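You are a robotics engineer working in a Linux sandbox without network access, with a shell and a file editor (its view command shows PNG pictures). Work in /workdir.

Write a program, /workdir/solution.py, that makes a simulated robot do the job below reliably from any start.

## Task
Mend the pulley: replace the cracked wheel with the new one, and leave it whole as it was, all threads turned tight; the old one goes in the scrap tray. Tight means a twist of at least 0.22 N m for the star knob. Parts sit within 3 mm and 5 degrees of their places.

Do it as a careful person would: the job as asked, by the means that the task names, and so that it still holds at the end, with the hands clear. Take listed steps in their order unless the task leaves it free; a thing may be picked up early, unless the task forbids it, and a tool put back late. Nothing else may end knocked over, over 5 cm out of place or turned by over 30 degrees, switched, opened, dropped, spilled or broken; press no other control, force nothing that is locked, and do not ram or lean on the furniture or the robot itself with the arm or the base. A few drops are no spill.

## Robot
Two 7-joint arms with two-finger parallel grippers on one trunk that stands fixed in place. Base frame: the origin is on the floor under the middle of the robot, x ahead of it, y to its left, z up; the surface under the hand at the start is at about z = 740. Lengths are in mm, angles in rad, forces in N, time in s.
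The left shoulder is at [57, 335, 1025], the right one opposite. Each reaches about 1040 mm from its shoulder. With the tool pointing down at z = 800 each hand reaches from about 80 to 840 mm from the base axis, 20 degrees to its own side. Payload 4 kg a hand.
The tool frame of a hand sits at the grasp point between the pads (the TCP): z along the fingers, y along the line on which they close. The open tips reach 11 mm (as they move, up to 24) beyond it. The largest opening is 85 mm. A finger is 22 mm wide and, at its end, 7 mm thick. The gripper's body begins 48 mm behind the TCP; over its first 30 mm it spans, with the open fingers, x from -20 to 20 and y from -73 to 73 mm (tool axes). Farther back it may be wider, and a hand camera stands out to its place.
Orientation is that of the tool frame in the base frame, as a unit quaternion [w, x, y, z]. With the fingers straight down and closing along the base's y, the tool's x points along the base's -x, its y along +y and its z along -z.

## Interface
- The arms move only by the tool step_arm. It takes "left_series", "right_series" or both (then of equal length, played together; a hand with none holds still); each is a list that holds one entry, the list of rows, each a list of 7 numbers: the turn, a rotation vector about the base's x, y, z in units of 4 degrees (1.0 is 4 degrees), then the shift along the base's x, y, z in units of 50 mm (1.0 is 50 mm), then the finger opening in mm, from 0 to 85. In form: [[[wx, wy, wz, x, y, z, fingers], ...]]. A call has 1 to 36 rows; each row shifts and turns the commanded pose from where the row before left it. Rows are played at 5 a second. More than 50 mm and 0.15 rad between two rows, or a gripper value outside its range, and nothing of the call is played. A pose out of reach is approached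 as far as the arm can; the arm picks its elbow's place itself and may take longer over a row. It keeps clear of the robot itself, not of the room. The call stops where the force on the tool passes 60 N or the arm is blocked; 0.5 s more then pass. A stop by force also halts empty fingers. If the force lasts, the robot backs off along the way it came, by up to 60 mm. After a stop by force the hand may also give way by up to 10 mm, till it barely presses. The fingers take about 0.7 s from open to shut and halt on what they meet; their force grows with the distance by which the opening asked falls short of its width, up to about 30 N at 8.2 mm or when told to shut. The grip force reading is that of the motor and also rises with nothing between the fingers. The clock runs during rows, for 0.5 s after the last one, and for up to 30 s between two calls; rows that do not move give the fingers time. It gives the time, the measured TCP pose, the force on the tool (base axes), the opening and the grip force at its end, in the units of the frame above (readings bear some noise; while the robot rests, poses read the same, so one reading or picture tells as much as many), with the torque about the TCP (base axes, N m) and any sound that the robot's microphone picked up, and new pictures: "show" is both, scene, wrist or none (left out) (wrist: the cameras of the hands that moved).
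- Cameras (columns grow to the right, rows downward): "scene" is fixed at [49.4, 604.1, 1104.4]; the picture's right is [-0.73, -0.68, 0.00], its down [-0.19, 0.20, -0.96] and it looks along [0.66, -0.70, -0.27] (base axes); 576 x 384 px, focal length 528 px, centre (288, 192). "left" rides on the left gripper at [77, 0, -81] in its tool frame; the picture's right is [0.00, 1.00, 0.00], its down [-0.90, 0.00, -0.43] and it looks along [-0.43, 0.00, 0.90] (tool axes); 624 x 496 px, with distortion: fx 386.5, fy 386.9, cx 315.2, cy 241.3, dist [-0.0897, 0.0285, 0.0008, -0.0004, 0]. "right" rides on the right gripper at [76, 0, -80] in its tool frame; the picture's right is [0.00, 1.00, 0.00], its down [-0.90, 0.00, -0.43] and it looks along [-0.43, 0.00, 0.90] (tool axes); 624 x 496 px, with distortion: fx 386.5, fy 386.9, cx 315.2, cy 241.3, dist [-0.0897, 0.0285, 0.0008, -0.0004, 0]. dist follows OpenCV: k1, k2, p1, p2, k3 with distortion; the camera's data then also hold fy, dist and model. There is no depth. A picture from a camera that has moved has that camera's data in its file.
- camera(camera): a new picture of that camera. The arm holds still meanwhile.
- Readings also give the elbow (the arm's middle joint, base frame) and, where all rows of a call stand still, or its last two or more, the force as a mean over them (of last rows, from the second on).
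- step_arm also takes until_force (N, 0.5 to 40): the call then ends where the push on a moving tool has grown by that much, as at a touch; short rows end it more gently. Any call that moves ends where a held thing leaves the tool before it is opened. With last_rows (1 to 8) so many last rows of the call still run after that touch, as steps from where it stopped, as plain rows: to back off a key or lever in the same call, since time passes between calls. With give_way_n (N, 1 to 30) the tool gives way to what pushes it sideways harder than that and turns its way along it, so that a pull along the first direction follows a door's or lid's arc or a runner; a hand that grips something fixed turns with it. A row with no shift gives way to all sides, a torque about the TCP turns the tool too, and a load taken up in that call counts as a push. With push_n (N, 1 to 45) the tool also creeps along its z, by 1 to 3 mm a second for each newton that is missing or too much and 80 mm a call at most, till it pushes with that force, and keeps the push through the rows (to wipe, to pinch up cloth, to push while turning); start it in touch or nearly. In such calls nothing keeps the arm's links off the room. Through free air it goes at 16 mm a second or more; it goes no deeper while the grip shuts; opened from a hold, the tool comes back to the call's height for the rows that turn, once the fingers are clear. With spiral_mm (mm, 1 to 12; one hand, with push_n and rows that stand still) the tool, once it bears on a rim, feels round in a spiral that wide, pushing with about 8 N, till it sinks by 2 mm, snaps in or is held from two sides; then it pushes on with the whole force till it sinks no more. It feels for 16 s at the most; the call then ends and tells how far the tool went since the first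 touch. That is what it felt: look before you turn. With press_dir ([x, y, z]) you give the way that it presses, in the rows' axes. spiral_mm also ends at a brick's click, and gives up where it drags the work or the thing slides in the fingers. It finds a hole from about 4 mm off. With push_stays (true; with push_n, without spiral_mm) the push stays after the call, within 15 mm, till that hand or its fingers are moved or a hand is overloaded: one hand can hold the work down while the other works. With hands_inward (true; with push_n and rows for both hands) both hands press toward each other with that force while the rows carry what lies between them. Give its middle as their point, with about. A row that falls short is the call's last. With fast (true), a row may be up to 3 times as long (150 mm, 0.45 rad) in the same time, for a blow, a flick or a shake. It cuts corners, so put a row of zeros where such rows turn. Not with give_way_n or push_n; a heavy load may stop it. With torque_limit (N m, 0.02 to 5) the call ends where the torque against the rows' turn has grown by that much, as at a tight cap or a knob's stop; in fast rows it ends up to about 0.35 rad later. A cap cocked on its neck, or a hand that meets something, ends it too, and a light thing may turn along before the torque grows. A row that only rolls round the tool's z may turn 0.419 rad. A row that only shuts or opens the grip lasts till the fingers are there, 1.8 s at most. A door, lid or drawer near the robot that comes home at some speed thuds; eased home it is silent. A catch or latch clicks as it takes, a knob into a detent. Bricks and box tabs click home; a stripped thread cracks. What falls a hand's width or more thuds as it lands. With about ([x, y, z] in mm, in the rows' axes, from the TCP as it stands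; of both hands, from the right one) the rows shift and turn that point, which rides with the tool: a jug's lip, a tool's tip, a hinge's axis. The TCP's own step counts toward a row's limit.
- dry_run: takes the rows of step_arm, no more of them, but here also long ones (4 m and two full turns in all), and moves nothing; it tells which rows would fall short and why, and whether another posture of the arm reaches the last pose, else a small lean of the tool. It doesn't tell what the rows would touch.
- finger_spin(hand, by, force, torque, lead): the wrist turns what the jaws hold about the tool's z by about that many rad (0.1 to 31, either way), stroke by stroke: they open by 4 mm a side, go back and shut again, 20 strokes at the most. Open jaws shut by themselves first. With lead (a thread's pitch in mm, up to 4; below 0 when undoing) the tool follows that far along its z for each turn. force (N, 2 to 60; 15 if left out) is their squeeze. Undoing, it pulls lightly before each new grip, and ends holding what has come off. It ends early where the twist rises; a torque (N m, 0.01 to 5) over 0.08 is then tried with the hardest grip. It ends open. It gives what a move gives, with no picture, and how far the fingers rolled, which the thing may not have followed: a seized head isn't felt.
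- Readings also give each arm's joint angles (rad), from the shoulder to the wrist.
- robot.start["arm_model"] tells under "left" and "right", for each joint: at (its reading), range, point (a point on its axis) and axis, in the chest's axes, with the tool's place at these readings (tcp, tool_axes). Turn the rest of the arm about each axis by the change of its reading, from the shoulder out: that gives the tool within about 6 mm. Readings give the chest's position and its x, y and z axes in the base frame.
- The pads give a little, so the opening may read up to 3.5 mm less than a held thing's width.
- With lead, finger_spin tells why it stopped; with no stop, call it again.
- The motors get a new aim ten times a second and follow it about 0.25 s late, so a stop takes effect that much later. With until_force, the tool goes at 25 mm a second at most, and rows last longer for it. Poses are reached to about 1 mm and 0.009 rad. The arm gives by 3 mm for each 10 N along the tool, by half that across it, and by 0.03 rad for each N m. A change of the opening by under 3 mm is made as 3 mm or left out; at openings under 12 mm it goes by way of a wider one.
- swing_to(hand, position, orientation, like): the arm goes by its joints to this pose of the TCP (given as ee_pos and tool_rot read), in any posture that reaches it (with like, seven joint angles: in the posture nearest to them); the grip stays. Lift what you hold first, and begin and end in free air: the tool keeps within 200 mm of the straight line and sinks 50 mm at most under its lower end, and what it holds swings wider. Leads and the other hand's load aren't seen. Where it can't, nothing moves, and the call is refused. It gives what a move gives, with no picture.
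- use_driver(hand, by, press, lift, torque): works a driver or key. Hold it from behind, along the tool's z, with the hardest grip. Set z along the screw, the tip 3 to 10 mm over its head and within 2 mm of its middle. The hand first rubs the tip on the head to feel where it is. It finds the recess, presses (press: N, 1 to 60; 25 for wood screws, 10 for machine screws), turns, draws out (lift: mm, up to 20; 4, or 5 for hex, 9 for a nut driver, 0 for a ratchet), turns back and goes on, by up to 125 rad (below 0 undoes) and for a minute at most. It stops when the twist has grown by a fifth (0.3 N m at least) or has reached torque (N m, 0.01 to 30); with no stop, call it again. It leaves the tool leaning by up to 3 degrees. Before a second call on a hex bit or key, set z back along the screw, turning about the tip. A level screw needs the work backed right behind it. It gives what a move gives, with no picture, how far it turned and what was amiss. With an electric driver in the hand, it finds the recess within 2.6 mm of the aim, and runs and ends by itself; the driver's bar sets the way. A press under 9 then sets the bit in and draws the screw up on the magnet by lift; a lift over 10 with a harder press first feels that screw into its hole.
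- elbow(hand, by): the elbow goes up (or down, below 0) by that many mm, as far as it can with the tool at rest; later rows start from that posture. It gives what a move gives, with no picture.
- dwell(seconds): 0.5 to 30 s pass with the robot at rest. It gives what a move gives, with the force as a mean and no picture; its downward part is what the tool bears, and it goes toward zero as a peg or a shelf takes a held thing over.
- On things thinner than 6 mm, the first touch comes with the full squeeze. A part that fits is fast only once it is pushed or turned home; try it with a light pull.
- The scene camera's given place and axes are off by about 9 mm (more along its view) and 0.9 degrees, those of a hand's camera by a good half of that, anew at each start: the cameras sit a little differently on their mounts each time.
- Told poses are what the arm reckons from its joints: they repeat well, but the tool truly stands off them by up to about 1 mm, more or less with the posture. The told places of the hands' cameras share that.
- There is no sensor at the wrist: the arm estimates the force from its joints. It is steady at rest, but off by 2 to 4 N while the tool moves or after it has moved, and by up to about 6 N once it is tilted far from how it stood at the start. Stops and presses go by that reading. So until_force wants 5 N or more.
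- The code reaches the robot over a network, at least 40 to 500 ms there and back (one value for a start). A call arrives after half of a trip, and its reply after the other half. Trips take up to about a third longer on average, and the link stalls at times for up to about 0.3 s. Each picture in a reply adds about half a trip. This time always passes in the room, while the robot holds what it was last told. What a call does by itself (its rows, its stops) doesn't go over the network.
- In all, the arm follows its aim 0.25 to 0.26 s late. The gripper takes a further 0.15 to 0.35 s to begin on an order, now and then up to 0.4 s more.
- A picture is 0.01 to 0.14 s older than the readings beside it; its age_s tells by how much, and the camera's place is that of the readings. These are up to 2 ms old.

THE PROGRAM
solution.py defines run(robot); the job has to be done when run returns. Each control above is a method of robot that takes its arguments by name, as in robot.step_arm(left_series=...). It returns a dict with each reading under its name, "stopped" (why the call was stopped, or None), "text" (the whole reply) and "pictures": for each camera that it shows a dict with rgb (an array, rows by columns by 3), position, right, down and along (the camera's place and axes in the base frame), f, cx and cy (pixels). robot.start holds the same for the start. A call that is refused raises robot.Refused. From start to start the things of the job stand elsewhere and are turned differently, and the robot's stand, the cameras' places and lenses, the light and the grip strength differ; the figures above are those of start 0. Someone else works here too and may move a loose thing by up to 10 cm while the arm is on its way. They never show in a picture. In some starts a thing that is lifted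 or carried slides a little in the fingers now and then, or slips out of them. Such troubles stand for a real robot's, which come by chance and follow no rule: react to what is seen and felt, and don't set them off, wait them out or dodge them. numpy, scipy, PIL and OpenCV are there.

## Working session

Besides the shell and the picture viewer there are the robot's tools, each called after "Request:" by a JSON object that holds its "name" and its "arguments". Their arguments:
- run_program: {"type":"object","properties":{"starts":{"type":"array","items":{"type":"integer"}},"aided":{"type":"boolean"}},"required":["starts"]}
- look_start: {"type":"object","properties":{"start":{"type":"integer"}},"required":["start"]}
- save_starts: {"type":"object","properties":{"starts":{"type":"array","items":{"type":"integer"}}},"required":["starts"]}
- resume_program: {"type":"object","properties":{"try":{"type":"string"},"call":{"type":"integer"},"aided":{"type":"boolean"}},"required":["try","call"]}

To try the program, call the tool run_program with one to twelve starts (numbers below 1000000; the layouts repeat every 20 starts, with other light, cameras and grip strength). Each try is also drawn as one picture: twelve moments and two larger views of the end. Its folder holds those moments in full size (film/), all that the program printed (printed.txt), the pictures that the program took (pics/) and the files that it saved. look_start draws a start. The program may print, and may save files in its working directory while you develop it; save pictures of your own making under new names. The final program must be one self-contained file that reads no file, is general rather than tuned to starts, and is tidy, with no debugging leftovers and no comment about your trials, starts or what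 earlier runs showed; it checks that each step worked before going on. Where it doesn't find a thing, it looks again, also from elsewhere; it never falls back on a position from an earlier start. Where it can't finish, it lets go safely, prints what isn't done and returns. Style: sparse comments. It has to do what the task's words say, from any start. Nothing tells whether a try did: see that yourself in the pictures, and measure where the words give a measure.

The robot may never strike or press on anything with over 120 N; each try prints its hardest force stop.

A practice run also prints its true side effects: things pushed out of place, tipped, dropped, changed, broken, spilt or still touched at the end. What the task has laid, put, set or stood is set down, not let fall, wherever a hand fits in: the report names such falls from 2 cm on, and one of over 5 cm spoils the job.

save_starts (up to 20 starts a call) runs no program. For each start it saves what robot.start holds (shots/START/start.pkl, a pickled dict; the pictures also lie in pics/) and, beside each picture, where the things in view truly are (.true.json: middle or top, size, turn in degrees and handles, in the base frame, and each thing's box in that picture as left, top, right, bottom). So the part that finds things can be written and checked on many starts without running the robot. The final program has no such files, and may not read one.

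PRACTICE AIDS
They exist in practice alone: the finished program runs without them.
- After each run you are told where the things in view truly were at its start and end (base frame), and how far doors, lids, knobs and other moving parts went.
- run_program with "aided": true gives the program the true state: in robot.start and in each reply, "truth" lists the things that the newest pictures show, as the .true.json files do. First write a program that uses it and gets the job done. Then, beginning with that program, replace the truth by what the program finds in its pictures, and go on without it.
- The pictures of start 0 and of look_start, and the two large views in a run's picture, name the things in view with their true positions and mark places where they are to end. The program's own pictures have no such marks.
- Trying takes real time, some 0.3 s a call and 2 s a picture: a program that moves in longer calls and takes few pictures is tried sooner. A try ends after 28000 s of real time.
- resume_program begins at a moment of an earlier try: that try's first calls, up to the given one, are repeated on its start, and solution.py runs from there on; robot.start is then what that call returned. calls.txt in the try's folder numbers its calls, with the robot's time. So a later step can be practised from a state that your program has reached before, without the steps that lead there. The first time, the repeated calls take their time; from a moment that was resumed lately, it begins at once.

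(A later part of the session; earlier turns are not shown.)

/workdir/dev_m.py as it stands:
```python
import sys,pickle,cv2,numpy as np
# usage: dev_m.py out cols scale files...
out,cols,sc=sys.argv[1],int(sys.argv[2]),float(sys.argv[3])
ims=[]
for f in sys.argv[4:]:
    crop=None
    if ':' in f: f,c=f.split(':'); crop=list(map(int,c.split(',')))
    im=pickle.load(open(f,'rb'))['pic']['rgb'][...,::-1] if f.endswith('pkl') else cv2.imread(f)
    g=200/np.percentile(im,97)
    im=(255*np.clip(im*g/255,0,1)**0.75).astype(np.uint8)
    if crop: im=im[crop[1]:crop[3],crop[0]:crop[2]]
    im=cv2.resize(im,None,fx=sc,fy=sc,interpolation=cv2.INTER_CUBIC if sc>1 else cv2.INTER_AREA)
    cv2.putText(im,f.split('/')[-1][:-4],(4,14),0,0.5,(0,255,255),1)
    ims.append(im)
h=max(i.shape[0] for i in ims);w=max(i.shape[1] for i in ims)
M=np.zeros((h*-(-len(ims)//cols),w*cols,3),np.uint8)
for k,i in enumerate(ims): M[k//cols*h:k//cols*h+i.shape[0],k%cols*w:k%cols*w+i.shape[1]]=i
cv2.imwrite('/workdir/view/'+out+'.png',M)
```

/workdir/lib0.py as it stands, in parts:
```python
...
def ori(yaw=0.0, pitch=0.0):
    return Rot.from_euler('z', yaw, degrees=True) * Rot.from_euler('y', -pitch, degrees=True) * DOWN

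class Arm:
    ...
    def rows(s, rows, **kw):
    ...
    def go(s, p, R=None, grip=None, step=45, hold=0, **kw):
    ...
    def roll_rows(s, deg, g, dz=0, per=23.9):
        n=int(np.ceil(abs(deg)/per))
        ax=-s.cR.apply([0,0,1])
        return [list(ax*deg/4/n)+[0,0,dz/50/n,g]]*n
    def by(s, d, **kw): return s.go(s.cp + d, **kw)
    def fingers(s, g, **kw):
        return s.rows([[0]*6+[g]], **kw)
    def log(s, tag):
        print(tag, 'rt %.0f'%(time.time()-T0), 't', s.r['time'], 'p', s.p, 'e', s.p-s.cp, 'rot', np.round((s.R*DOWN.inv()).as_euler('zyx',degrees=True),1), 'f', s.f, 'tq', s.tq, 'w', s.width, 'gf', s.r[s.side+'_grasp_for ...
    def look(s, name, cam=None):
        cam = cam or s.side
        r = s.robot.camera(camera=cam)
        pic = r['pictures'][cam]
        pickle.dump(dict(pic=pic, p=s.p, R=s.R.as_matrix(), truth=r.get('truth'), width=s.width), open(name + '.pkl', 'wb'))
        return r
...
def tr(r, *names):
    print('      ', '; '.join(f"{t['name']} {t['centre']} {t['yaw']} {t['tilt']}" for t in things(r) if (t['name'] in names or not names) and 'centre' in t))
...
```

```bash
cd /workdir; cat runs/005*/printed.txt | cut -c1-250
```

```text
start rt 0 t 0.0 p [ 480.2  256.  1089.5] e [0. 0. 0.] rot [-0.2  0.1 -0.1] f [ 0.  -0.1 -0.1] tq [ 0.02  0.01 -0.01] w 85.2 gf 0.1 q37 [-1.1   2.59]
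over rt 2 t 2.8 p [645.2 148.4 900.2] e [0.2 0.4 0.2] rot [-0.2  0.1  0.1] f [ 0.   0.6 -0.1] tq [-0.1  -0.03  0.  ] w 48.5 gf 0.0 q37 [-0.84  2.47]
at knob rt 3 t 3.8 p [645.3 148.7 839.5] e [0.3 0.7 0.5] rot [-0.2  0.1  0.1] f [-1.1  2.2  1.9] tq [-0.36  0.06  0.16] w 48.5 gf 0.1 q37 [-0.81  2.43]
pic rt 4 t 3.8 p [645.3 148.7 839.5] e [0.3 0.7 0.5] rot [-0.2  0.1  0.1] f [-1.1  2.2  1.9] tq [-0.36  0.06  0.16] w 48.5 gf 0.1 q37 [-0.81  2.43]
shut rt 9 t 5.7 p [644.9 148.2 839.8] e [-0.1  0.2  0.8] rot [-0.2 -0.1 -0. ] f [0.7 0.  1.7] tq [-0.1  -0.06  0.15] w 34.8 gf 30.0 q37 [-0.81  2.43]
turned rt 28 t 9.7 p [644.8 147.5 840.8] e [-0.2 -0.5  1.8] rot [-119.5   -0.1   -0.5] f [0.2 1.  1.5] tq [-0.61 -0.02  0.03] w 34.8 gf 29.8 q37 [ 1.01 -0.85]
       star knob [645.0, 148.0, 820.0] 151.0 0; star knob [645.0, 32.0, 819.0] -90.0 0; pulley frame [645.0, 90.0, 780.0] -90.0 0
open rt 32 t 11.7 p [645.2 147.6 838.9] e [ 0.2 -0.4 -0.1] rot [-120.     0.3   -0. ] f [-0.4  2.7  0.4] tq [-0.25  0.    0.07] w 46.1 gf 0.1 q37 [ 1.01 -0.85]
back rt 35 t 16.6 p [644.8 148.4 839.6] e [-0.2   0.4  -0.23] rot [-0.1  0.  -0.1] f [-0.2  1.8  0.5] tq [-0.23 -0.06  0.23] w 46.1 gf 0.2 q37 [-1.09  2.31]
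shut rt 42 t 18.6 p [644.5 148.3 839.3] e [-0.5   0.3  -0.53] rot [ 0.  0. -0.] f [-0.1  1.7  0.8] tq [-0.22 -0.06  0.2 ] w 34.8 gf 29.9 q37 [-1.09  2.31]
turned rt 63 t 22.6 p [644.8 147.4 841.1] e [-0.2  -0.6   0.44] rot [-119.6   -0.1   -0.1] f [ 1.1  2.7 -1.3] tq [-0.19  0.06  0.27] w 34.8 gf 29.8 q37 [ 1.02 -0.85]
       star knob [644.0, 148.0, 821.0] 31.0 0; star knob [645.0, 32.0, 819.0] -90.0 0; pulley frame [645.0, 90.0, 780.0] -90.0 0
open rt 67 t 24.5 p [644.9 147.5 840.7] e [-0.1  -0.5   0.04] rot [-120.1   -0.1   -0.1] f [-0.8  2.2  1. ] tq [-0.11 -0.18  0.21] w 46.1 gf 0.0 q37 [ 1.02 -0.84]
back rt 70 t 28.6 p [644.8 148.3 840.3] e [-0.2   0.3  -0.36] rot [-0.1  0.1  0. ] f [ 1.4  0.4 -0.5] tq [ 0.04  0.26 -0.03] w 46.1 gf 0.0 q37 [-1.06  2.33]
shut rt 74 t 30.0 p [644.8 148.1 840.1] e [-0.2   0.1  -0.56] rot [-0.1  0.1  0.1] f [ 1.5  1.4 -0.6] tq [ 0.03  0.27 -0.03] w 34.8 gf 29.3 q37 [-1.06  2.33]
turned rt 95 t 34.0 p [644.7 147.1 841.9] e [-0.3  -0.9   1.24] rot [-119.9   -0.    -0.3] f [-2.1  2.1  4.8] tq [-0.26 -0.06  0.1 ] w 34.8 gf 30.0 q37 [ 1.02 -0.85]
       star knob [644.0, 148.0, 822.0] -89.0 0; star knob [645.0, 32.0, 819.0] -90.0 0; pulley frame [645.0, 90.0, 780.0] -90.0 0
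open rt 100 t 35.7 p [644.7 147.1 841.9] e [-0.3  -0.9   1.24] rot [-119.7   -0.    -0.3] f [-0.1  2.   2.4] tq [-0.15 -0.15  0.09] w 46.1 gf 0.0 q37 [ 1.02 -0.85]
row 1 steps farther than a row can; nothing moved
back rt 105 t 40.6 p [645.5 148.5 841.8] e [0.5  0.5  0.31] rot [-0.1 -0.1 -0.1] f [ 0.8  0.4 -0.1] tq [-0.06  0.15 -0.13] w 46.1 gf 0.1 q37 [-1.09  2.32]
stroke rt 126 t 49.1 p [645.2 148.6 842.7] e [0.2  0.6  0.38] rot [-0.2 -0.1 -0. ] f [1.4 1.7 0.7] tq [-0.2   0.26  0.3 ] w 46.1 gf 0.1 q37 [-1.06  2.33]
       star knob [645.0, 148.0, 823.0] 152.0 0; star knob [645.0, 32.0, 819.0] -90.0 0; pulley frame [645.0, 90.0, 780.0] -90.0 0
stroke rt 149 t 57.9 p [645.2 148.4 843.1] e [ 0.2   0.4  -0.05] rot [ 0.   0.1 -0.1] f [-0.8  0.7  0.4] tq [-0.17 -0.14  0.12] w 46.1 gf 0.0 q37 [-1.05  2.33]
       star knob [645.0, 148.0, 824.0] 33.0 0; star knob [645.0, 32.0, 819.0] -90.0 0; pulley frame [645.0, 90.0, 780.0] -90.0 0
stroke rt 168 t 66.6 p [644.8 148.5 844.6] e [-0.2   0.5   0.62] rot [-0.1  0.  -0.2] f [-0.5  1.4  0.6] tq [-0.12  0.05  0.28] w 46.1 gf 0.1 q37 [-1.13  2.3 ]
       star knob [645.0, 148.0, 825.0] -87.0 0; star knob [645.0, 32.0, 819.0] -90.0 0; pulley frame [645.0, 90.0, 780.0] -90.0 0
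stroke rt 188 t 75.3 p [644.6 148.1 845. ] e [-0.4   0.1   0.19] rot [-0.1 -0.2 -0. ] f [-0.2  1.7  1.2] tq [-0.16 -0.17  0.07] w 46.1 gf 0.0 q37 [-1.02  2.34]
       star knob [645.0, 148.0, 826.0] 153.0 0; star knob [645.0, 32.0, 819.0] -90.0 0; pulley frame [645.0, 90.0, 780.0] -90.0 0
stroke rt 210 t 84.1 p [645.3 148.5 846.2] e [0.3  0.5  0.56] rot [ 0.2 -0.  -0.1] f [2.1 1.1 1.9] tq [0.13 0.28 0.1 ] w 46.1 gf 0.0 q37 [-1.06  2.33]
       star knob [645.0, 148.0, 827.0] 34.0 0; star knob [645.0, 32.0, 819.0] -90.0 0; pulley frame [645.0, 90.0, 780.0] -90.0 0
stroke rt 230 t 92.8 p [644.7 148.1 847.6] e [-0.3   0.1   1.13] rot [-0.5 -0.2 -0.1] f [0.2 2.2 1.4] tq [-0.24  0.02  0.22] w 46.1 gf 0.0 q37 [-1.03  2.35]
       star knob [645.0, 148.0, 828.0] -86.0 0; star knob [645.0, 32.0, 819.0] -90.0 0; pulley frame [645.0, 90.0, 780.0] -90.0 0
stroke rt 252 t 101.4 p [645.2 148.4 848.1] e [0.2 0.4 0.8] rot [ 0.1 -0.2  0. ] f [-0.3  2.7 -1. ] tq [-0.41 -0.01  0.15] w 46.1 gf 0.1 q37 [-1.09  2.32]
       star knob [645.0, 149.0, 828.0] 155.0 0; star knob [645.0, 32.0, 819.0] -90.0 0; pulley frame [645.0, 90.0, 780.0] -90.0 0
stroke rt 277 t 110.0 p [644.2 148.1 849.5] e [-0.8   0.1   1.37] rot [-0.3 -0.1 -0. ] f [0.4 0.5 1.1] tq [-0.04  0.05  0.25] w 46.1 gf 0.0 q37 [-1.08  2.33]
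       star knob [645.0, 148.0, 828.0] 35.0 0; star knob [645.0, 32.0, 819.0] -90.0 0; pulley frame [645.0, 90.0, 780.0] -90.0 0
stroke rt 298 t 118.5 p [644.5 148.4 850. ] e [-0.5   0.4   1.04] rot [-0.1 -0.1 -0. ] f [0.9 1.2 1.6] tq [-0.25  0.06  0.1 ] w 46.1 gf 0.1 q37 [-1.08  2.33]
       star knob [645.0, 148.0, 828.0] -83.0 0; star knob [645.0, 32.0, 819.0] -90.0 0; pulley frame [645.0, 90.0, 780.0] -90.0 0
stroke rt 321 t 127.1 p [644.7 148.4 851.3] e [-0.3   0.4   1.51] rot [-0.2 -0.1 -0. ] f [0.3 0.5 1.7] tq [-0.06 -0.02  0.17] w 45.6 gf 0.0 q37 [-1.04  2.34]
       star knob [645.0, 148.0, 828.0] 158.0 0; star knob [645.0, 32.0, 819.0] -90.0 0; pulley frame [645.0, 90.0, 780.0] -90.0 0
stroke rt 340 t 136.1 p [645.  148.5 852.4] e [0.   0.5  1.78] rot [-0.2 -0.1 -0.1] f [-0.4  1.9  1.2] tq [-0.39 -0.16  0.39] w 46.8 gf 0.1 q37 [-1.1   2.33]
       star knob [644.0, 148.0, 828.0] 39.0 0; star knob [645.0, 32.0, 819.0] -90.0 0; pulley frame [645.0, 90.0, 780.0] -90.0 0
shut rt 345 t 137.9 p [644.9 148.4 852.2] e [-0.1   0.4   1.58] rot [-0.1  0.  -0.1] f [-0.4  1.9  1.2] tq [-0.38 -0.16  0.38] w 34.3 gf 30.2 q37 [-1.1   2.33]
lift rt 348 t 139.5 p [645.  148.5 867.1] e [0.   0.5  1.48] rot [-0.1  0.  -0.1] f [-0.3  0.9 -1.3] tq [0.   0.09 0.13] w 34.3 gf 29.8 q37 [-1.1   2.34]
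       star knob [644.0, 149.0, 843.0] 39.0 0; star knob [645.0, 32.0, 819.0] -90.0 0; pulley frame [645.0, 90.0, 780.0] -90.0 0
       star knob [644.0, 149.0, 843.0] 39.0 0; star knob [645.0, 32.0, 819.0] -90.0 0; pulley frame [645.0, 90.0, 780.0] -90.0 0
```

```bash
cd /workdir/runs/005_start0; python3 ../../dev_m.py a 3 2 k0.pkl:160,150,480,420 k1.pkl:160,150,480,420 ../002_start0/pul_b.pkl:300,100,620,370
```

```text
(no output)
```

View /workdir/view/a.png

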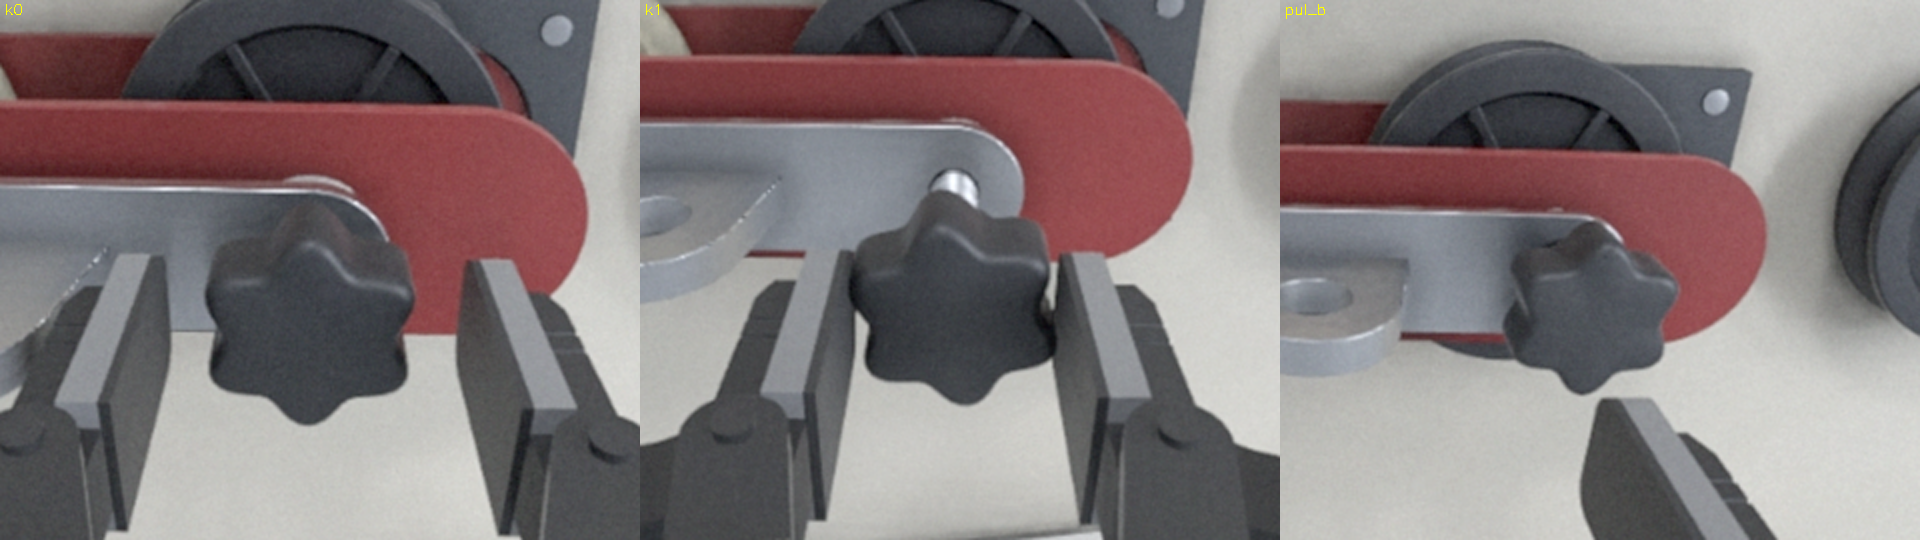

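```bash
cd /workdir && cat > exp.py <<'E'
def ext(w): return np.interp(w,[0,10,24,32,40,50,60,85],[23.4,23.8,23.4,22.8,22,20.5,18.3,10.8])
Z=[0]*6
def unscrew(A,xy):
    A.go([*xy,890],ori(),grip=48); A.go([*xy,838],ori())
    for i in range(8):
        r=A.rows([Z+[0]]+A.roll_rows(290,0,dz=1.5*290/360,per=25)+([Z+[46]]+A.roll_rows(-290,46,per=25) if i<7 else []),fast=True); A.log('stroke'); tr(r,'star knob','pulley frame')
    r=A.by([0,0,15],step=4,until_force=7); A.log('lift'); tr(r,'star knob','pulley frame')
    A.by([0,0,35]); A.rows(A.roll_rows(-200,0))
def put(A,xy,z,w,name):
    A.go([*xy,A.cp[2]]); A.log('carried'); r=A.look(name+'_held'); 
    A.go([*xy,z+8]); r=A.go([*xy,z-4],step=2,until_force=7); A.log('down');
    A.fingers(w+14); r=A.look(name+'_open'); A.by([0,0,40],grip=w+14); A.fingers(85); r=A.look(name+'_40'); tr(r)
    A.go([*xy,890])
def pick(A,xy,z,w,name):
    A.go([*xy,890],ori(90),grip=85); A.look(name+'_over'); A.go([*xy,z+30],grip=w+14,hold=2); A.go([*xy,z]); A.look(name+'_pre'); A.fingers(0); A.log('grip '+name); A.look(name+'_grip')
    A.by([0,0,max(825-(z-23),10)],step=5,until_force=12); A.log('lifted'); A.look(name+'_lift'); A.go([*xy,890])
def run(robot):
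    L, R = Arm(robot,'left'), Arm(robot,'right')
    R.go([400,-350,1050])
    unscrew(L,[645,148]); put(L,[540,270],740+31,35,'knobB')
    unscrew(L,[645,32]); put(L,[470,270],740+31,35,'knobA')
    pick(L,[645,90],812+23.8,10,'hanger'); put(L,[460,90],740+9+23.8,10,'hanger')
    pick(L,[645,148],795.5+23.4,24,'spB'); put(L,[540,340],741.5+23.4,24,'spB')
    pick(L,[645,32],795.5+23.4,24,'spA'); put(L,[470,340],741.5+23.4,24,'spA')
    pick(L,[645,90],795.2+23.8,12,'plate'); put(L,[540,90],745.2+23.8,12,'plate')
    pick(L,[645,32],782+23.4,24,'brass'); put(L,[470,410],742+23.4,24,'brass')
    pick(L,[645,32],770.5+23,30,'old'); put(L,[480,-70],762.5+23,30,'old')
    for i,(p,y) in enumerate([([645,90,860],90),([645,60,860],0),([645,60,860],180),([645,60,860],270)]):
        if y==180: L.rows(L.roll_rows(90,85))
        L.go(p,ori(y)); L.look('bare%d'%i)
    L.rows(L.roll_rows(-180,85))
    for i,(p,y) in enumerate([([500,330,860],90),([500,330,860],0),([500,90,900],0),([500,90,900],90),([520,200,1050],0)]):
        L.go(p,ori(y)); L.look('table%d'%i)
    L.log('end')
E
cat lib0.py exp.py > solution.py
```

```text
(no output)
```

Request:
{"name": "run_program", "arguments": {"starts": [0], "aided": true}}

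```text
start 0: the program ran to its end; ended at 373 s after 187 calls; force stops 0; side effects: none; picture: runs/006_start0/film.png
truly, at the start (base frame, mm): side plate middle [645.0, 90.0, 796.0], turned -90.0 degrees; hanger middle [645.0, 90.0, 824.0], turned -90.0 degrees; wheel middle [645.0, 148.0, 764.0], turned -90.0 degrees; spacer middle [645.0, 148.0, 798.0], turned -90.0 degrees; wheel middle [643.0, 301.0, 756.0], turned -154.0 degrees; spacer middle [645.0, 32.0, 798.0], turned -90.0 degrees; star knob middle [645.0, 148.0, 819.0], turned -90.0 degrees; star knob middle [645.0, 32.0, 819.0], turned -90.0 degrees; cracked wheel middle [645.0, 32.0, 764.0], turned -90.0 degrees; scrap tray top [640.0, -200.0, 744.0], turned -90.0 degrees; scrap tray middle [640.0, -200.0, 757.0], turned -90.0 degrees; pulley frame middle [645.0, 90.0, 780.0], turned -90.0 degrees; locking comb middle [560.0, 545.0, 763.0], turned 0.0 degrees
truly, at the end (base frame, mm): side plate middle [540.0, 91.0, 746.0], turned -90.0 degrees; hanger middle [461.0, 90.0, 761.0], turned -90.0 degrees; wheel middle [645.0, 149.0, 764.0], turned -90.0 degrees; thrust ring middle [645.0, 149.0, 784.0], turned -90.0 degrees; spacer middle [541.0, 341.0, 744.0], turned -89.0 degrees; wheel middle [643.0, 301.0, 756.0], turned -154.0 degrees; thrust ring middle [470.0, 411.0, 744.0], turned -90.0 degrees; spacer middle [470.0, 341.0, 744.0], turned -89.0 degrees; star knob middle [541.0, 271.0, 752.0], turned -128.0 degrees; star knob middle [470.0, 271.0, 752.0], turned -130.0 degrees; cracked wheel middle [481.0, -70.0, 756.0], turned -90.0 degrees; scrap tray top [640.0, -200.0, 744.0], turned -90.0 degrees; pulley frame middle [645.0, 91.0, 780.0], turned -90.0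 degrees; scrap tray middle [640.0, -200.0, 757.0], turned -90.0 degrees; locking comb middle [560.0, 545.0, 763.0], turned 0.0 degrees
.1] f [-0.1  0.3 -1.3] tq [-0.01  0.15  0.13] w 24.7 gf 29.8 q37 [-0.87  0.75]
carried rt 544 t 306.4 p [469.6 411.2 888. ] e [-0.4  1.2 -2. ] rot [90.3  0.  -0. ] f [ 1.   0.3 -0.2] tq [0.   0.17 0.29] w 24.7 gf 29.8 q37 [-1.11  1.06]
   stopped: stopped in row 6 (left hand): the force on the tool changed by as much as was asked; the commanded pose now lies on the row's line, as far along as the tool got
down rt 549 t 310.5 p [471.3 410.9 764.5] e [1.3 0.9 0. ] rot [90.3  0.  -0. ] f [0.6 2.8 2.5] tq [-0.34  0.11  0.27] w 24.7 gf 29.6 q37 [-0.89  0.87]
       side plate [540.0, 91.0, 746.0] -90.0 0; hanger [461.0, 90.0, 761.0] -90.0 0; wheel [645.0, 149.0, 764.0] -90.0 0; spacer [541.0, 341.0, 744.0] -89.0 0; wheel [643.0, 301.0, 756.0] -154.0 0; thrust ring [470.0, 411.0, 744.0] -90.0 0; spacer [470.0, 341.0, 744.0] -89.0 0; star knob [541.0, 271.0, 752.0] -128.0 0; star knob [470.0, 271.0, 752.0] -130.0 0; cracked wheel [645.0, 33.0, 764.0] -90.0 0; locking comb [560.0, 545.0, 763.0] 0.0 0; pulley frame [645.0, 91.0, 780.0] -90.0 0; scrap tray [640.0, -200.0, 757.0] -90.0 0
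grip old rt 559 t 323.2 p [645.4  33.3 793.6] e [0.4 1.3 0.1] rot [90.3  0.  -0. ] f [-0.4 -0.5  0.3] tq [ 0.4  -0.01  0.3 ] w 28.3 gf 29.8 q37 [-0.85  0.72]
lifted rt 563 t 326.2 p [645.3  32.9 848.7] e [0.3 0.9 0.7] rot [90.3  0.  -0. ] f [ 0.2  0.9 -3.4] tq [-0.08  0.18  0.19] w 28.3 gf 29.7 q37 [-0.86  0.76]
carried rt 567 t 329.5 p [480.5 -69.  889.8] e [ 0.5  1.  -0.2] rot [90.3 -0.1  0.1] f [0.9 1.2 0. ] tq [-0.07 -0.11  0.11] w 28.3 gf 29.5 q37 [-0.92  0.34]
   stopped: stopped in row 7 (left hand): the force on the tool changed by as much as was asked; the commanded pose now lies on the row's line, as far along as the tool got
down rt 573 t 334.0 p [481.1 -69.4 785.8] e [1.1 0.6 0. ] rot [90.3  0.  -0. ] f [-0.1  2.8  2.3] tq [-0.31  0.03  0.34] w 28.3 gf 30.0 q37 [-0.83  0.28]
       side plate [540.0, 91.0, 746.0] -90.0 0; hanger [461.0, 90.0, 761.0] -90.0 0; wheel [645.0, 149.0, 764.0] -90.0 0; spacer [541.0, 341.0, 744.0] -89.0 0; wheel [643.0, 301.0, 756.0] -154.0 0; spacer [470.0, 341.0, 744.0] -89.0 0; star knob [541.0, 271.0, 752.0] -128.0 0; star knob [470.0, 271.0, 752.0] -130.0 0; cracked wheel [481.0, -70.0, 756.0] -90.0 0; scrap tray [640.0, -200.0, 757.0] -90.0 0; pulley frame [645.0, 91.0, 780.0] -90.0 0
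end rt 601 t 373.0 p [ 521.2  201.5 1049.9] e [ 1.2  1.5 -0.1] rot [ 0.3 -0.1 -0.1] f [ 0.7  2.  -1. ] tq [-0.2  -0.02  0.02] w 84.7 gf 0.1 q37 [-1.51  2.19]
```

```bash
cd /workdir; cat runs/006*/printed.txt | cut -c1-200 | grep -v "scrap\|side plate" | sed 's/pulley frame/pf/; s/star knob/k/g' | awk 'NR>10'
```

```text
stroke rt 135 t 69.2 p [645.  148.3 845.6] e [0.   0.3  0.35] rot [-0.  -0.2 -0.1] f [-0.6  1.4  1.1] tq [-0.22 -0.12  0.19] w 46.3 gf 0.1 q37 [-1.16  2.29]
       k [645.0, 148.0, 826.0] -148.0 0; k [645.0, 32.0, 819.0] -90.0 0; pf [645.0, 90.0, 780.0] -90.0 0
stroke rt 153 t 79.7 p [645.  148.3 846.8] e [0.   0.3  0.34] rot [ 0.  -0.1 -0. ] f [ 0.6  0.1 -1.6] tq [ 0.02 -0.02  0.26] w 46.1 gf 0.1 q37 [-0.98  2.36]
       k [645.0, 148.0, 827.0] 143.0 0; k [645.0, 32.0, 819.0] -90.0 0; pf [645.0, 90.0, 780.0] -90.0 0
stroke rt 170 t 86.0 p [644.9 147.6 847.9] e [-0.1  -0.4   0.23] rot [-70.   -0.2  -0.1] f [ 0.4  0.1 -1.3] tq [-0.14  0.09  0.13] w 34.3 gf 29.7 q37 [ 1.08 -1.7 ]
       k [645.0, 149.0, 828.0] 72.0 1; k [645.0, 32.0, 819.0] -90.0 0; pf [645.0, 90.0, 780.0] -90.0 0
lift rt 173 t 88.2 p [644.5 148.2 861.9] e [-0.5   0.2  -0.77] rot [-70.   -0.1  -0.1] f [ 0.2  1.5 -0.1] tq [-0.17  0.04  0.25] w 34.3 gf 29.7 q37 [ 1.09 -1.71]
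       k [644.0, 149.0, 842.0] 72.0 1; k [645.0, 32.0, 819.0] -90.0 0; pf [645.0, 90.0, 780.0] -90.0 0
carried rt 179 t 94.2 p [539.4 270.1 897.9] e [-0.6   0.1   0.23] rot [90.2  0.2  0.1] f [2.  0.6 0.2] tq [-0.04  0.12  0.02] w 34.3 gf 30.0 q37 [-1.19  0.74]
   stopped: stopped in row 6 (left hand): the force on the tool changed by as much as was asked; the commanded pose now lies on the row's line, as far along as the tool got
down rt 183 t 98.2 p [540.9 271.2 771.5] e [0.9 1.2 0. ] rot [90.2  0.2  0.2] f [0.3 1.4 2.8] tq [-0.14  0.15  0.24] w 34.3 gf 30.5 q37 [-1.03  0.62]
stroke rt 216 t 118.8 p [646.1  32.3 839.4] e [1.1  0.3  0.19] rot [ 0.  -0.3  0.1] f [0.3 1.2 0.9] tq [-0.14  0.11  0.17] w 46.1 gf 0.0 q37 [-0.93  2.3 ]
       k [541.0, 271.0, 752.0] -128.0 0; k [646.0, 32.0, 820.0] -159.0 0; pf [645.0, 90.0, 780.0] -90.0 0
stroke rt 244 t 129.5 p [646.1  33.4 840.4] e [ 1.1   1.4  -0.02] rot [ 0.   0.  -0.1] f [ 1.   1.  -0.4] tq [-0.13  0.09  0.12] w 46.3 gf 0.1 q37 [-1.11  2.26]
       k [541.0, 271.0, 752.0] -128.0 0; k [646.0, 32.0, 821.0] 130.0 0; pf [645.0, 90.0, 780.0] -90.0 0
stroke rt 274 t 140.6 p [646.1  32.7 841.6] e [ 1.1   0.7  -0.03] rot [-0.2 -0.2 -0. ] f [-0.3  1.6  0. ] tq [-0.25  0.04  0.25] w 46.3 gf 0.0 q37 [-0.93  2.31]
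       k [541.0, 271.0, 752.0] -128.0 0; k [646.0, 32.0, 822.0] 62.0 0; pf [645.0, 90.0, 780.0] -90.0 0
stroke rt 302 t 151.6 p [645.7  33.  842.6] e [ 0.7   1.   -0.23] rot [-0.2 -0.2  0.1] f [0.  1.6 0. ] tq [-0.21  0.16  0.12] w 46.1 gf 0.0 q37 [-1.04  2.27]
       k [541.0, 271.0, 752.0] -128.0 0; k [646.0, 32.0, 823.0] -8.0 0; pf [645.0, 90.0, 780.0] -90.0 0
stroke rt 330 t 162.6 p [645.7  32.6 844.4] e [0.7  0.6  0.36] rot [-0.1 -0.2 -0. ] f [ 0.4  0.4 -0.7] tq [-0.01  0.    0.32] w 46.8 gf 0.0 q37 [-1.05  2.27]
       k [541.0, 271.0, 752.0] -128.0 0; k [646.0, 32.0, 825.0] -78.0 0; pf [645.0, 90.0, 780.0] -90.0 0
stroke rt 362 t 173.5 p [645.3  32.7 845.8] e [0.3  0.7  0.55] rot [ 0.  -0.1 -0. ] f [-1.1  1.2  0. ] tq [-0.23 -0.13  0.21] w 46.1 gf 0.1 q37 [-1.02  2.28]
       k [541.0, 271.0, 752.0] -128.0 0; k [646.0, 33.0, 826.0] -147.0 0; pf [645.0, 91.0, 780.0] -90.0 0
stroke rt 388 t 184.4 p [646.5  33.3 845.4] e [ 1.5   1.3  -1.06] rot [-0.1 -0.1  0.2] f [0.4 2.  0.3] tq [-0.19  0.05  0.27] w 46.1 gf 0.1 q37 [-0.94  2.31]
       k [541.0, 271.0, 752.0] -128.0 0; k [646.0, 33.0, 827.0] 144.0 0; pf [645.0, 91.0, 780.0] -90.0 0
stroke rt 413 t 190.5 p [645.7  32.1 847.7] e [0.7  0.1  0.03] rot [-69.9  -0.1  -0.1] f [0.3 0.1 1.4] tq [-0.16  0.12  0.23] w 34.8 gf 29.5 q37 [ 0.89 -2.04]
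       k [541.0, 271.0, 752.0] -128.0 0; k [646.0, 33.0, 828.0] 74.0 0; pf [645.0, 91.0, 780.0] -90.0 0
lift rt 416 t 191.9 p [645.5  32.7 863.1] e [0.5  0.7  0.43] rot [-69.8  -0.3  -0. ] f [ 1.7  1.1 -1.4] tq [-0.08  0.38  0.22] w 34.8 gf 29.2 q37 [ 0.89 -2.05]
       k [541.0, 271.0, 752.0] -128.0 0; k [646.0, 34.0, 843.0] 74.0 0; pf [645.0, 91.0, 780.0] -90.0 0
carried rt 424 t 199.2 p [471.1 269.8 897.5] e [ 1.1  -0.2  -0.17] rot [90.4 -0.  -0.2] f [1.9 0.5 1.1] tq [0.15 0.31 0.15] w 34.8 gf 29.9 q37 [-1.11  0.74]
   stopped: stopped in row 6 (left hand): the force on the tool changed by as much as was asked; the commanded pose now lies on the row's line, as far along as the tool got
down rt 428 t 203.2 p [470.6 270.6 771.7] e [0.6 0.6 0. ] rot [90.4  0.  -0. ] f [-1.1  2.1  1. ] tq [-0.37 -0.07  0.2 ] w 34.3 gf 28.8 q37 [-0.88  0.55]
grip hanger rt 438 t 214.4 p [645.9  91.3 835.9] e [0.9 1.3 0.1] rot [90.2 -0.1  0.1] f [1.4 1.4 0.9] tq [-0.07  0.31  0.34] w 7.9 gf 29.6 q37 [-0.91  0.76]
lifted rt 444 t 215.8 p [646.2  91.  847.3] e [ 1.2  1.  -0.7] rot [90.2  0.1  0.1] f [ 0.5  1.4 -2. ] tq [-0.03 -0.06  0.28] w 7.9 gf 30.1 q37 [-0.91  0.77]
carried rt 450 t 219.1 p [461.3  89.8 890.1] e [ 1.3 -0.2  0.1] rot [90.2  0.   0.2] f [ 0.   0.4 -2.6] tq [-0.05 -0.03  0.2 ] w 7.9 gf 30.2 q37 [-1.02  0.41]
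   stopped: stopped in row 7 (left hand): the force on the tool changed by as much as was asked; the commanded pose now lies on the row's line, as far along as the tool got
down rt 455 t 222.7 p [461.6  90.3 773.2] e [1.6 0.3 0. ] rot [90.2  0.  -0. ] f [0.5 0.3 3.6] tq [0.07 0.27 0.24] w 7.9 gf 29.8 q37 [-0.86  0.28]
grip spB rt 466 t 234.4 p [645.8 148.8 818.7] e [ 0.8  0.8 -0.2] rot [90.3 -0.2  0. ] f [0.2 1.4 0.5] tq [-0.36 -0.04  0.17] w 22.8 gf 28.7 q37 [-0.9  0.8]
lifted rt 469 t 236.4 p [645.7 149.1 848.3] e [0.7 1.1 0.3] rot [90.3 -0.2  0. ] f [ 0.   1.6 -1.8] tq [-0.21  0.    0.15] w 22.8 gf 30.0 q37 [-0.92  0.82]
carried rt 473 t 239.7 p [541.7 340.8 889.5] e [ 1.7  0.8 -0.5] rot [90.3  0.2 -0. ] f [ 0.3  0.8 -0.6] tq [0.05 0.02 0.4 ] w 22.8 gf 30.4 q37 [-1.05  0.96]
   stopped: stopped in row 7 (left hand): the force on the tool changed by as much as was asked; the commanded pose now lies on the row's line, as far along as the tool got
down rt 478 t 244.2 p [541.3 340.7 765.2] e [1.3 0.7 0. ] rot [90.2  0.1  0.1] f [0.3 0.1 1.7] tq [ 0.06 -0.04  0.19] w 22.8 gf 30.0 q37 [-0.89  0.82]
grip spA rt 488 t 256.4 p [646.1  32.1 818.4] e [ 1.1  0.1 -0.5] rot [90.3  0.   0.2] f [1.4 2.4 0.7] tq [-0.37  0.19  0.11] w 22.8 gf 29.2 q37 [-0.86  0.74]
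lifted rt 492 t 259.1 p [646.   32.4 846.8] e [ 1.   0.4 -1.2] rot [90.3  0.   0.2] f [1.5 0.7 1.1] tq [0.02 0.3  0.23] w 22.8 gf 29.7 q37 [-0.86  0.75]
carried rt 497 t 263.3 p [471.5 339.5 889.7] e [ 1.5 -0.5 -0.3] rot [90.3  0.  -0. ] f [0.4 2.4 0.7] tq [-0.19 -0.06  0.36] w 22.8 gf 29.6 q37 [-1.09  0.9 ]
   stopped: stopped in row 7 (left hand): the force on the tool changed by as much as was asked; the commanded pose now lies on the row's line, as far along as the tool got
down rt 502 t 267.6 p [471.  340.8 765.4] e [1.  0.8 0. ] rot [90.3  0.1  0.1] f [0.5 0.7 1.4] tq [-0.1  -0.01  0.24] w 22.8 gf 30.0 q37 [-0.87  0.69]
grip plate rt 512 t 279.0 p [645.7  91.  818.6] e [ 0.7  1.  -0.4] rot [90.3 -0.2  0.1] f [-0.1  0.6  1. ] tq [-0.05 -0.05  0.11] w 13.9 gf 29.7 q37 [-0.88  0.75]
lifted rt 516 t 281.2 p [645.8  90.6 848.2] e [0.8 0.6 0.2] rot [90.4 -0.2  0.1] f [ 0.3  2.  -3.5] tq [-0.2 -0.1  0.2] w 13.9 gf 29.7 q37 [-0.88  0.77]
carried rt 520 t 284.1 p [540.2  89.4 889.4] e [ 0.2 -0.6 -0.6] rot [90.3  0.1  0.2] f [ 1.6  2.3 -3.4] tq [-0.29  0.29  0.24] w 13.9 gf 29.8 q37 [-0.97  0.56]
   stopped: stopped in row 7 (left hand): the force on the tool changed by as much as was asked; the commanded pose now lies on the row's line, as far along as the tool got
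down rt 526 t 288.4 p [540.6  91.3 768.9] e [0.6 1.3 0. ] rot [90.3  0.1  0.2] f [ 0.7  0.5 -0.1] tq [0.1  0.11 0.19] w 13.9 gf 29.6 q37 [-0.86  0.47]
grip brass rt 535 t 299.3 p [645.2  32.8 804.1] e [ 0.2  0.8 -1.3] rot [90.3  0.1  0.1] f [0.7 1.7 0.2] tq [-0.07  0.03  0.08] w 24.7 gf 29.3 q37 [-0.86  0.73]
lifted rt 539 t 301.9 p [645.4  33.2 846.8] e [ 0.4  1.2 -1.2] rot [90.3 -0.1  0.1] f [-0.1  0.3 -1.3] tq [-0.01  0.15  0.13] w 24.7 gf 29.8 q37 [-0.87  0.75]
carried rt 544 t 306.4 p [469.6 411.2 888. ] e [-0.4  1.2 -2. ] rot [90.3  0.  -0. ] f [ 1.   0.3 -0.2] tq [0.   0.17 0.29] w 24.7 gf 29.8 q37 [-1.11  1.06]
   stopped: stopped in row 6 (left hand): the force on the tool changed by as much as was asked; the commanded pose now lies on the row's line, as far along as the tool got
down rt 549 t 310.5 p [471.3 410.9 764.5] e [1.3 0.9 0. ] rot [90.3  0.  -0. ] f [0.6 2.8 2.5] tq [-0.34  0.11  0.27] w 24.7 gf 29.6 q37 [-0.89  0.87]
grip old rt 559 t 323.2 p [645.4  33.3 793.6] e [0.4 1.3 0.1] rot [90.3  0.  -0. ] f [-0.4 -0.5  0.3] tq [ 0.4  -0.01  0.3 ] w 28.3 gf 29.8 q37 [-0.85  0.72]
lifted rt 563 t 326.2 p [645.3  32.9 848.7] e [0.3 0.9 0.7] rot [90.3  0.  -0. ] f [ 0.2  0.9 -3.4] tq [-0.08  0.18  0.19] w 28.3 gf 29.7 q37 [-0.86  0.76]
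carried rt 567 t 329.5 p [480.5 -69.  889.8] e [ 0.5  1.  -0.2] rot [90.3 -0.1  0.1] f [0.9 1.2 0. ] tq [-0.07 -0.11  0.11] w 28.3 gf 29.5 q37 [-0.92  0.34]
   stopped: stopped in row 7 (left hand): the force on the tool changed by as much as was asked; the commanded pose now lies on the row's line, as far along as the tool got
down rt 573 t 334.0 p [481.1 -69.4 785.8] e [1.1 0.6 0. ] rot [90.3  0.  -0. ] f [-0.1  2.8  2.3] tq [-0.31  0.03  0.34] w 28.3 gf 30.0 q37 [-0.83  0.28]
end rt 601 t 373.0 p [ 521.2  201.5 1049.9] e [ 1.2  1.5 -0.1] rot [ 0.3 -0.1 -0.1] f [ 0.7  2.  -1. ] tq [-0.2  -0.02  0.02] w 84.7 gf 0.1 q37 [-1.51  2.19]
```

```bash
cd /workdir/runs/006_start0; python3 ../../dev_m.py a 3 1 hanger_over.pkl hanger_lift.pkl spB_over.pkl spB_lift.pkl plate_over.pkl plate_lift.pkl brass_over.pkl old_lift.pkl bare1.pkl;  python3 ../../dev_m.py b 3 1 table0.pkl table2.pkl table4.pkl
```

```text
(no output)
```

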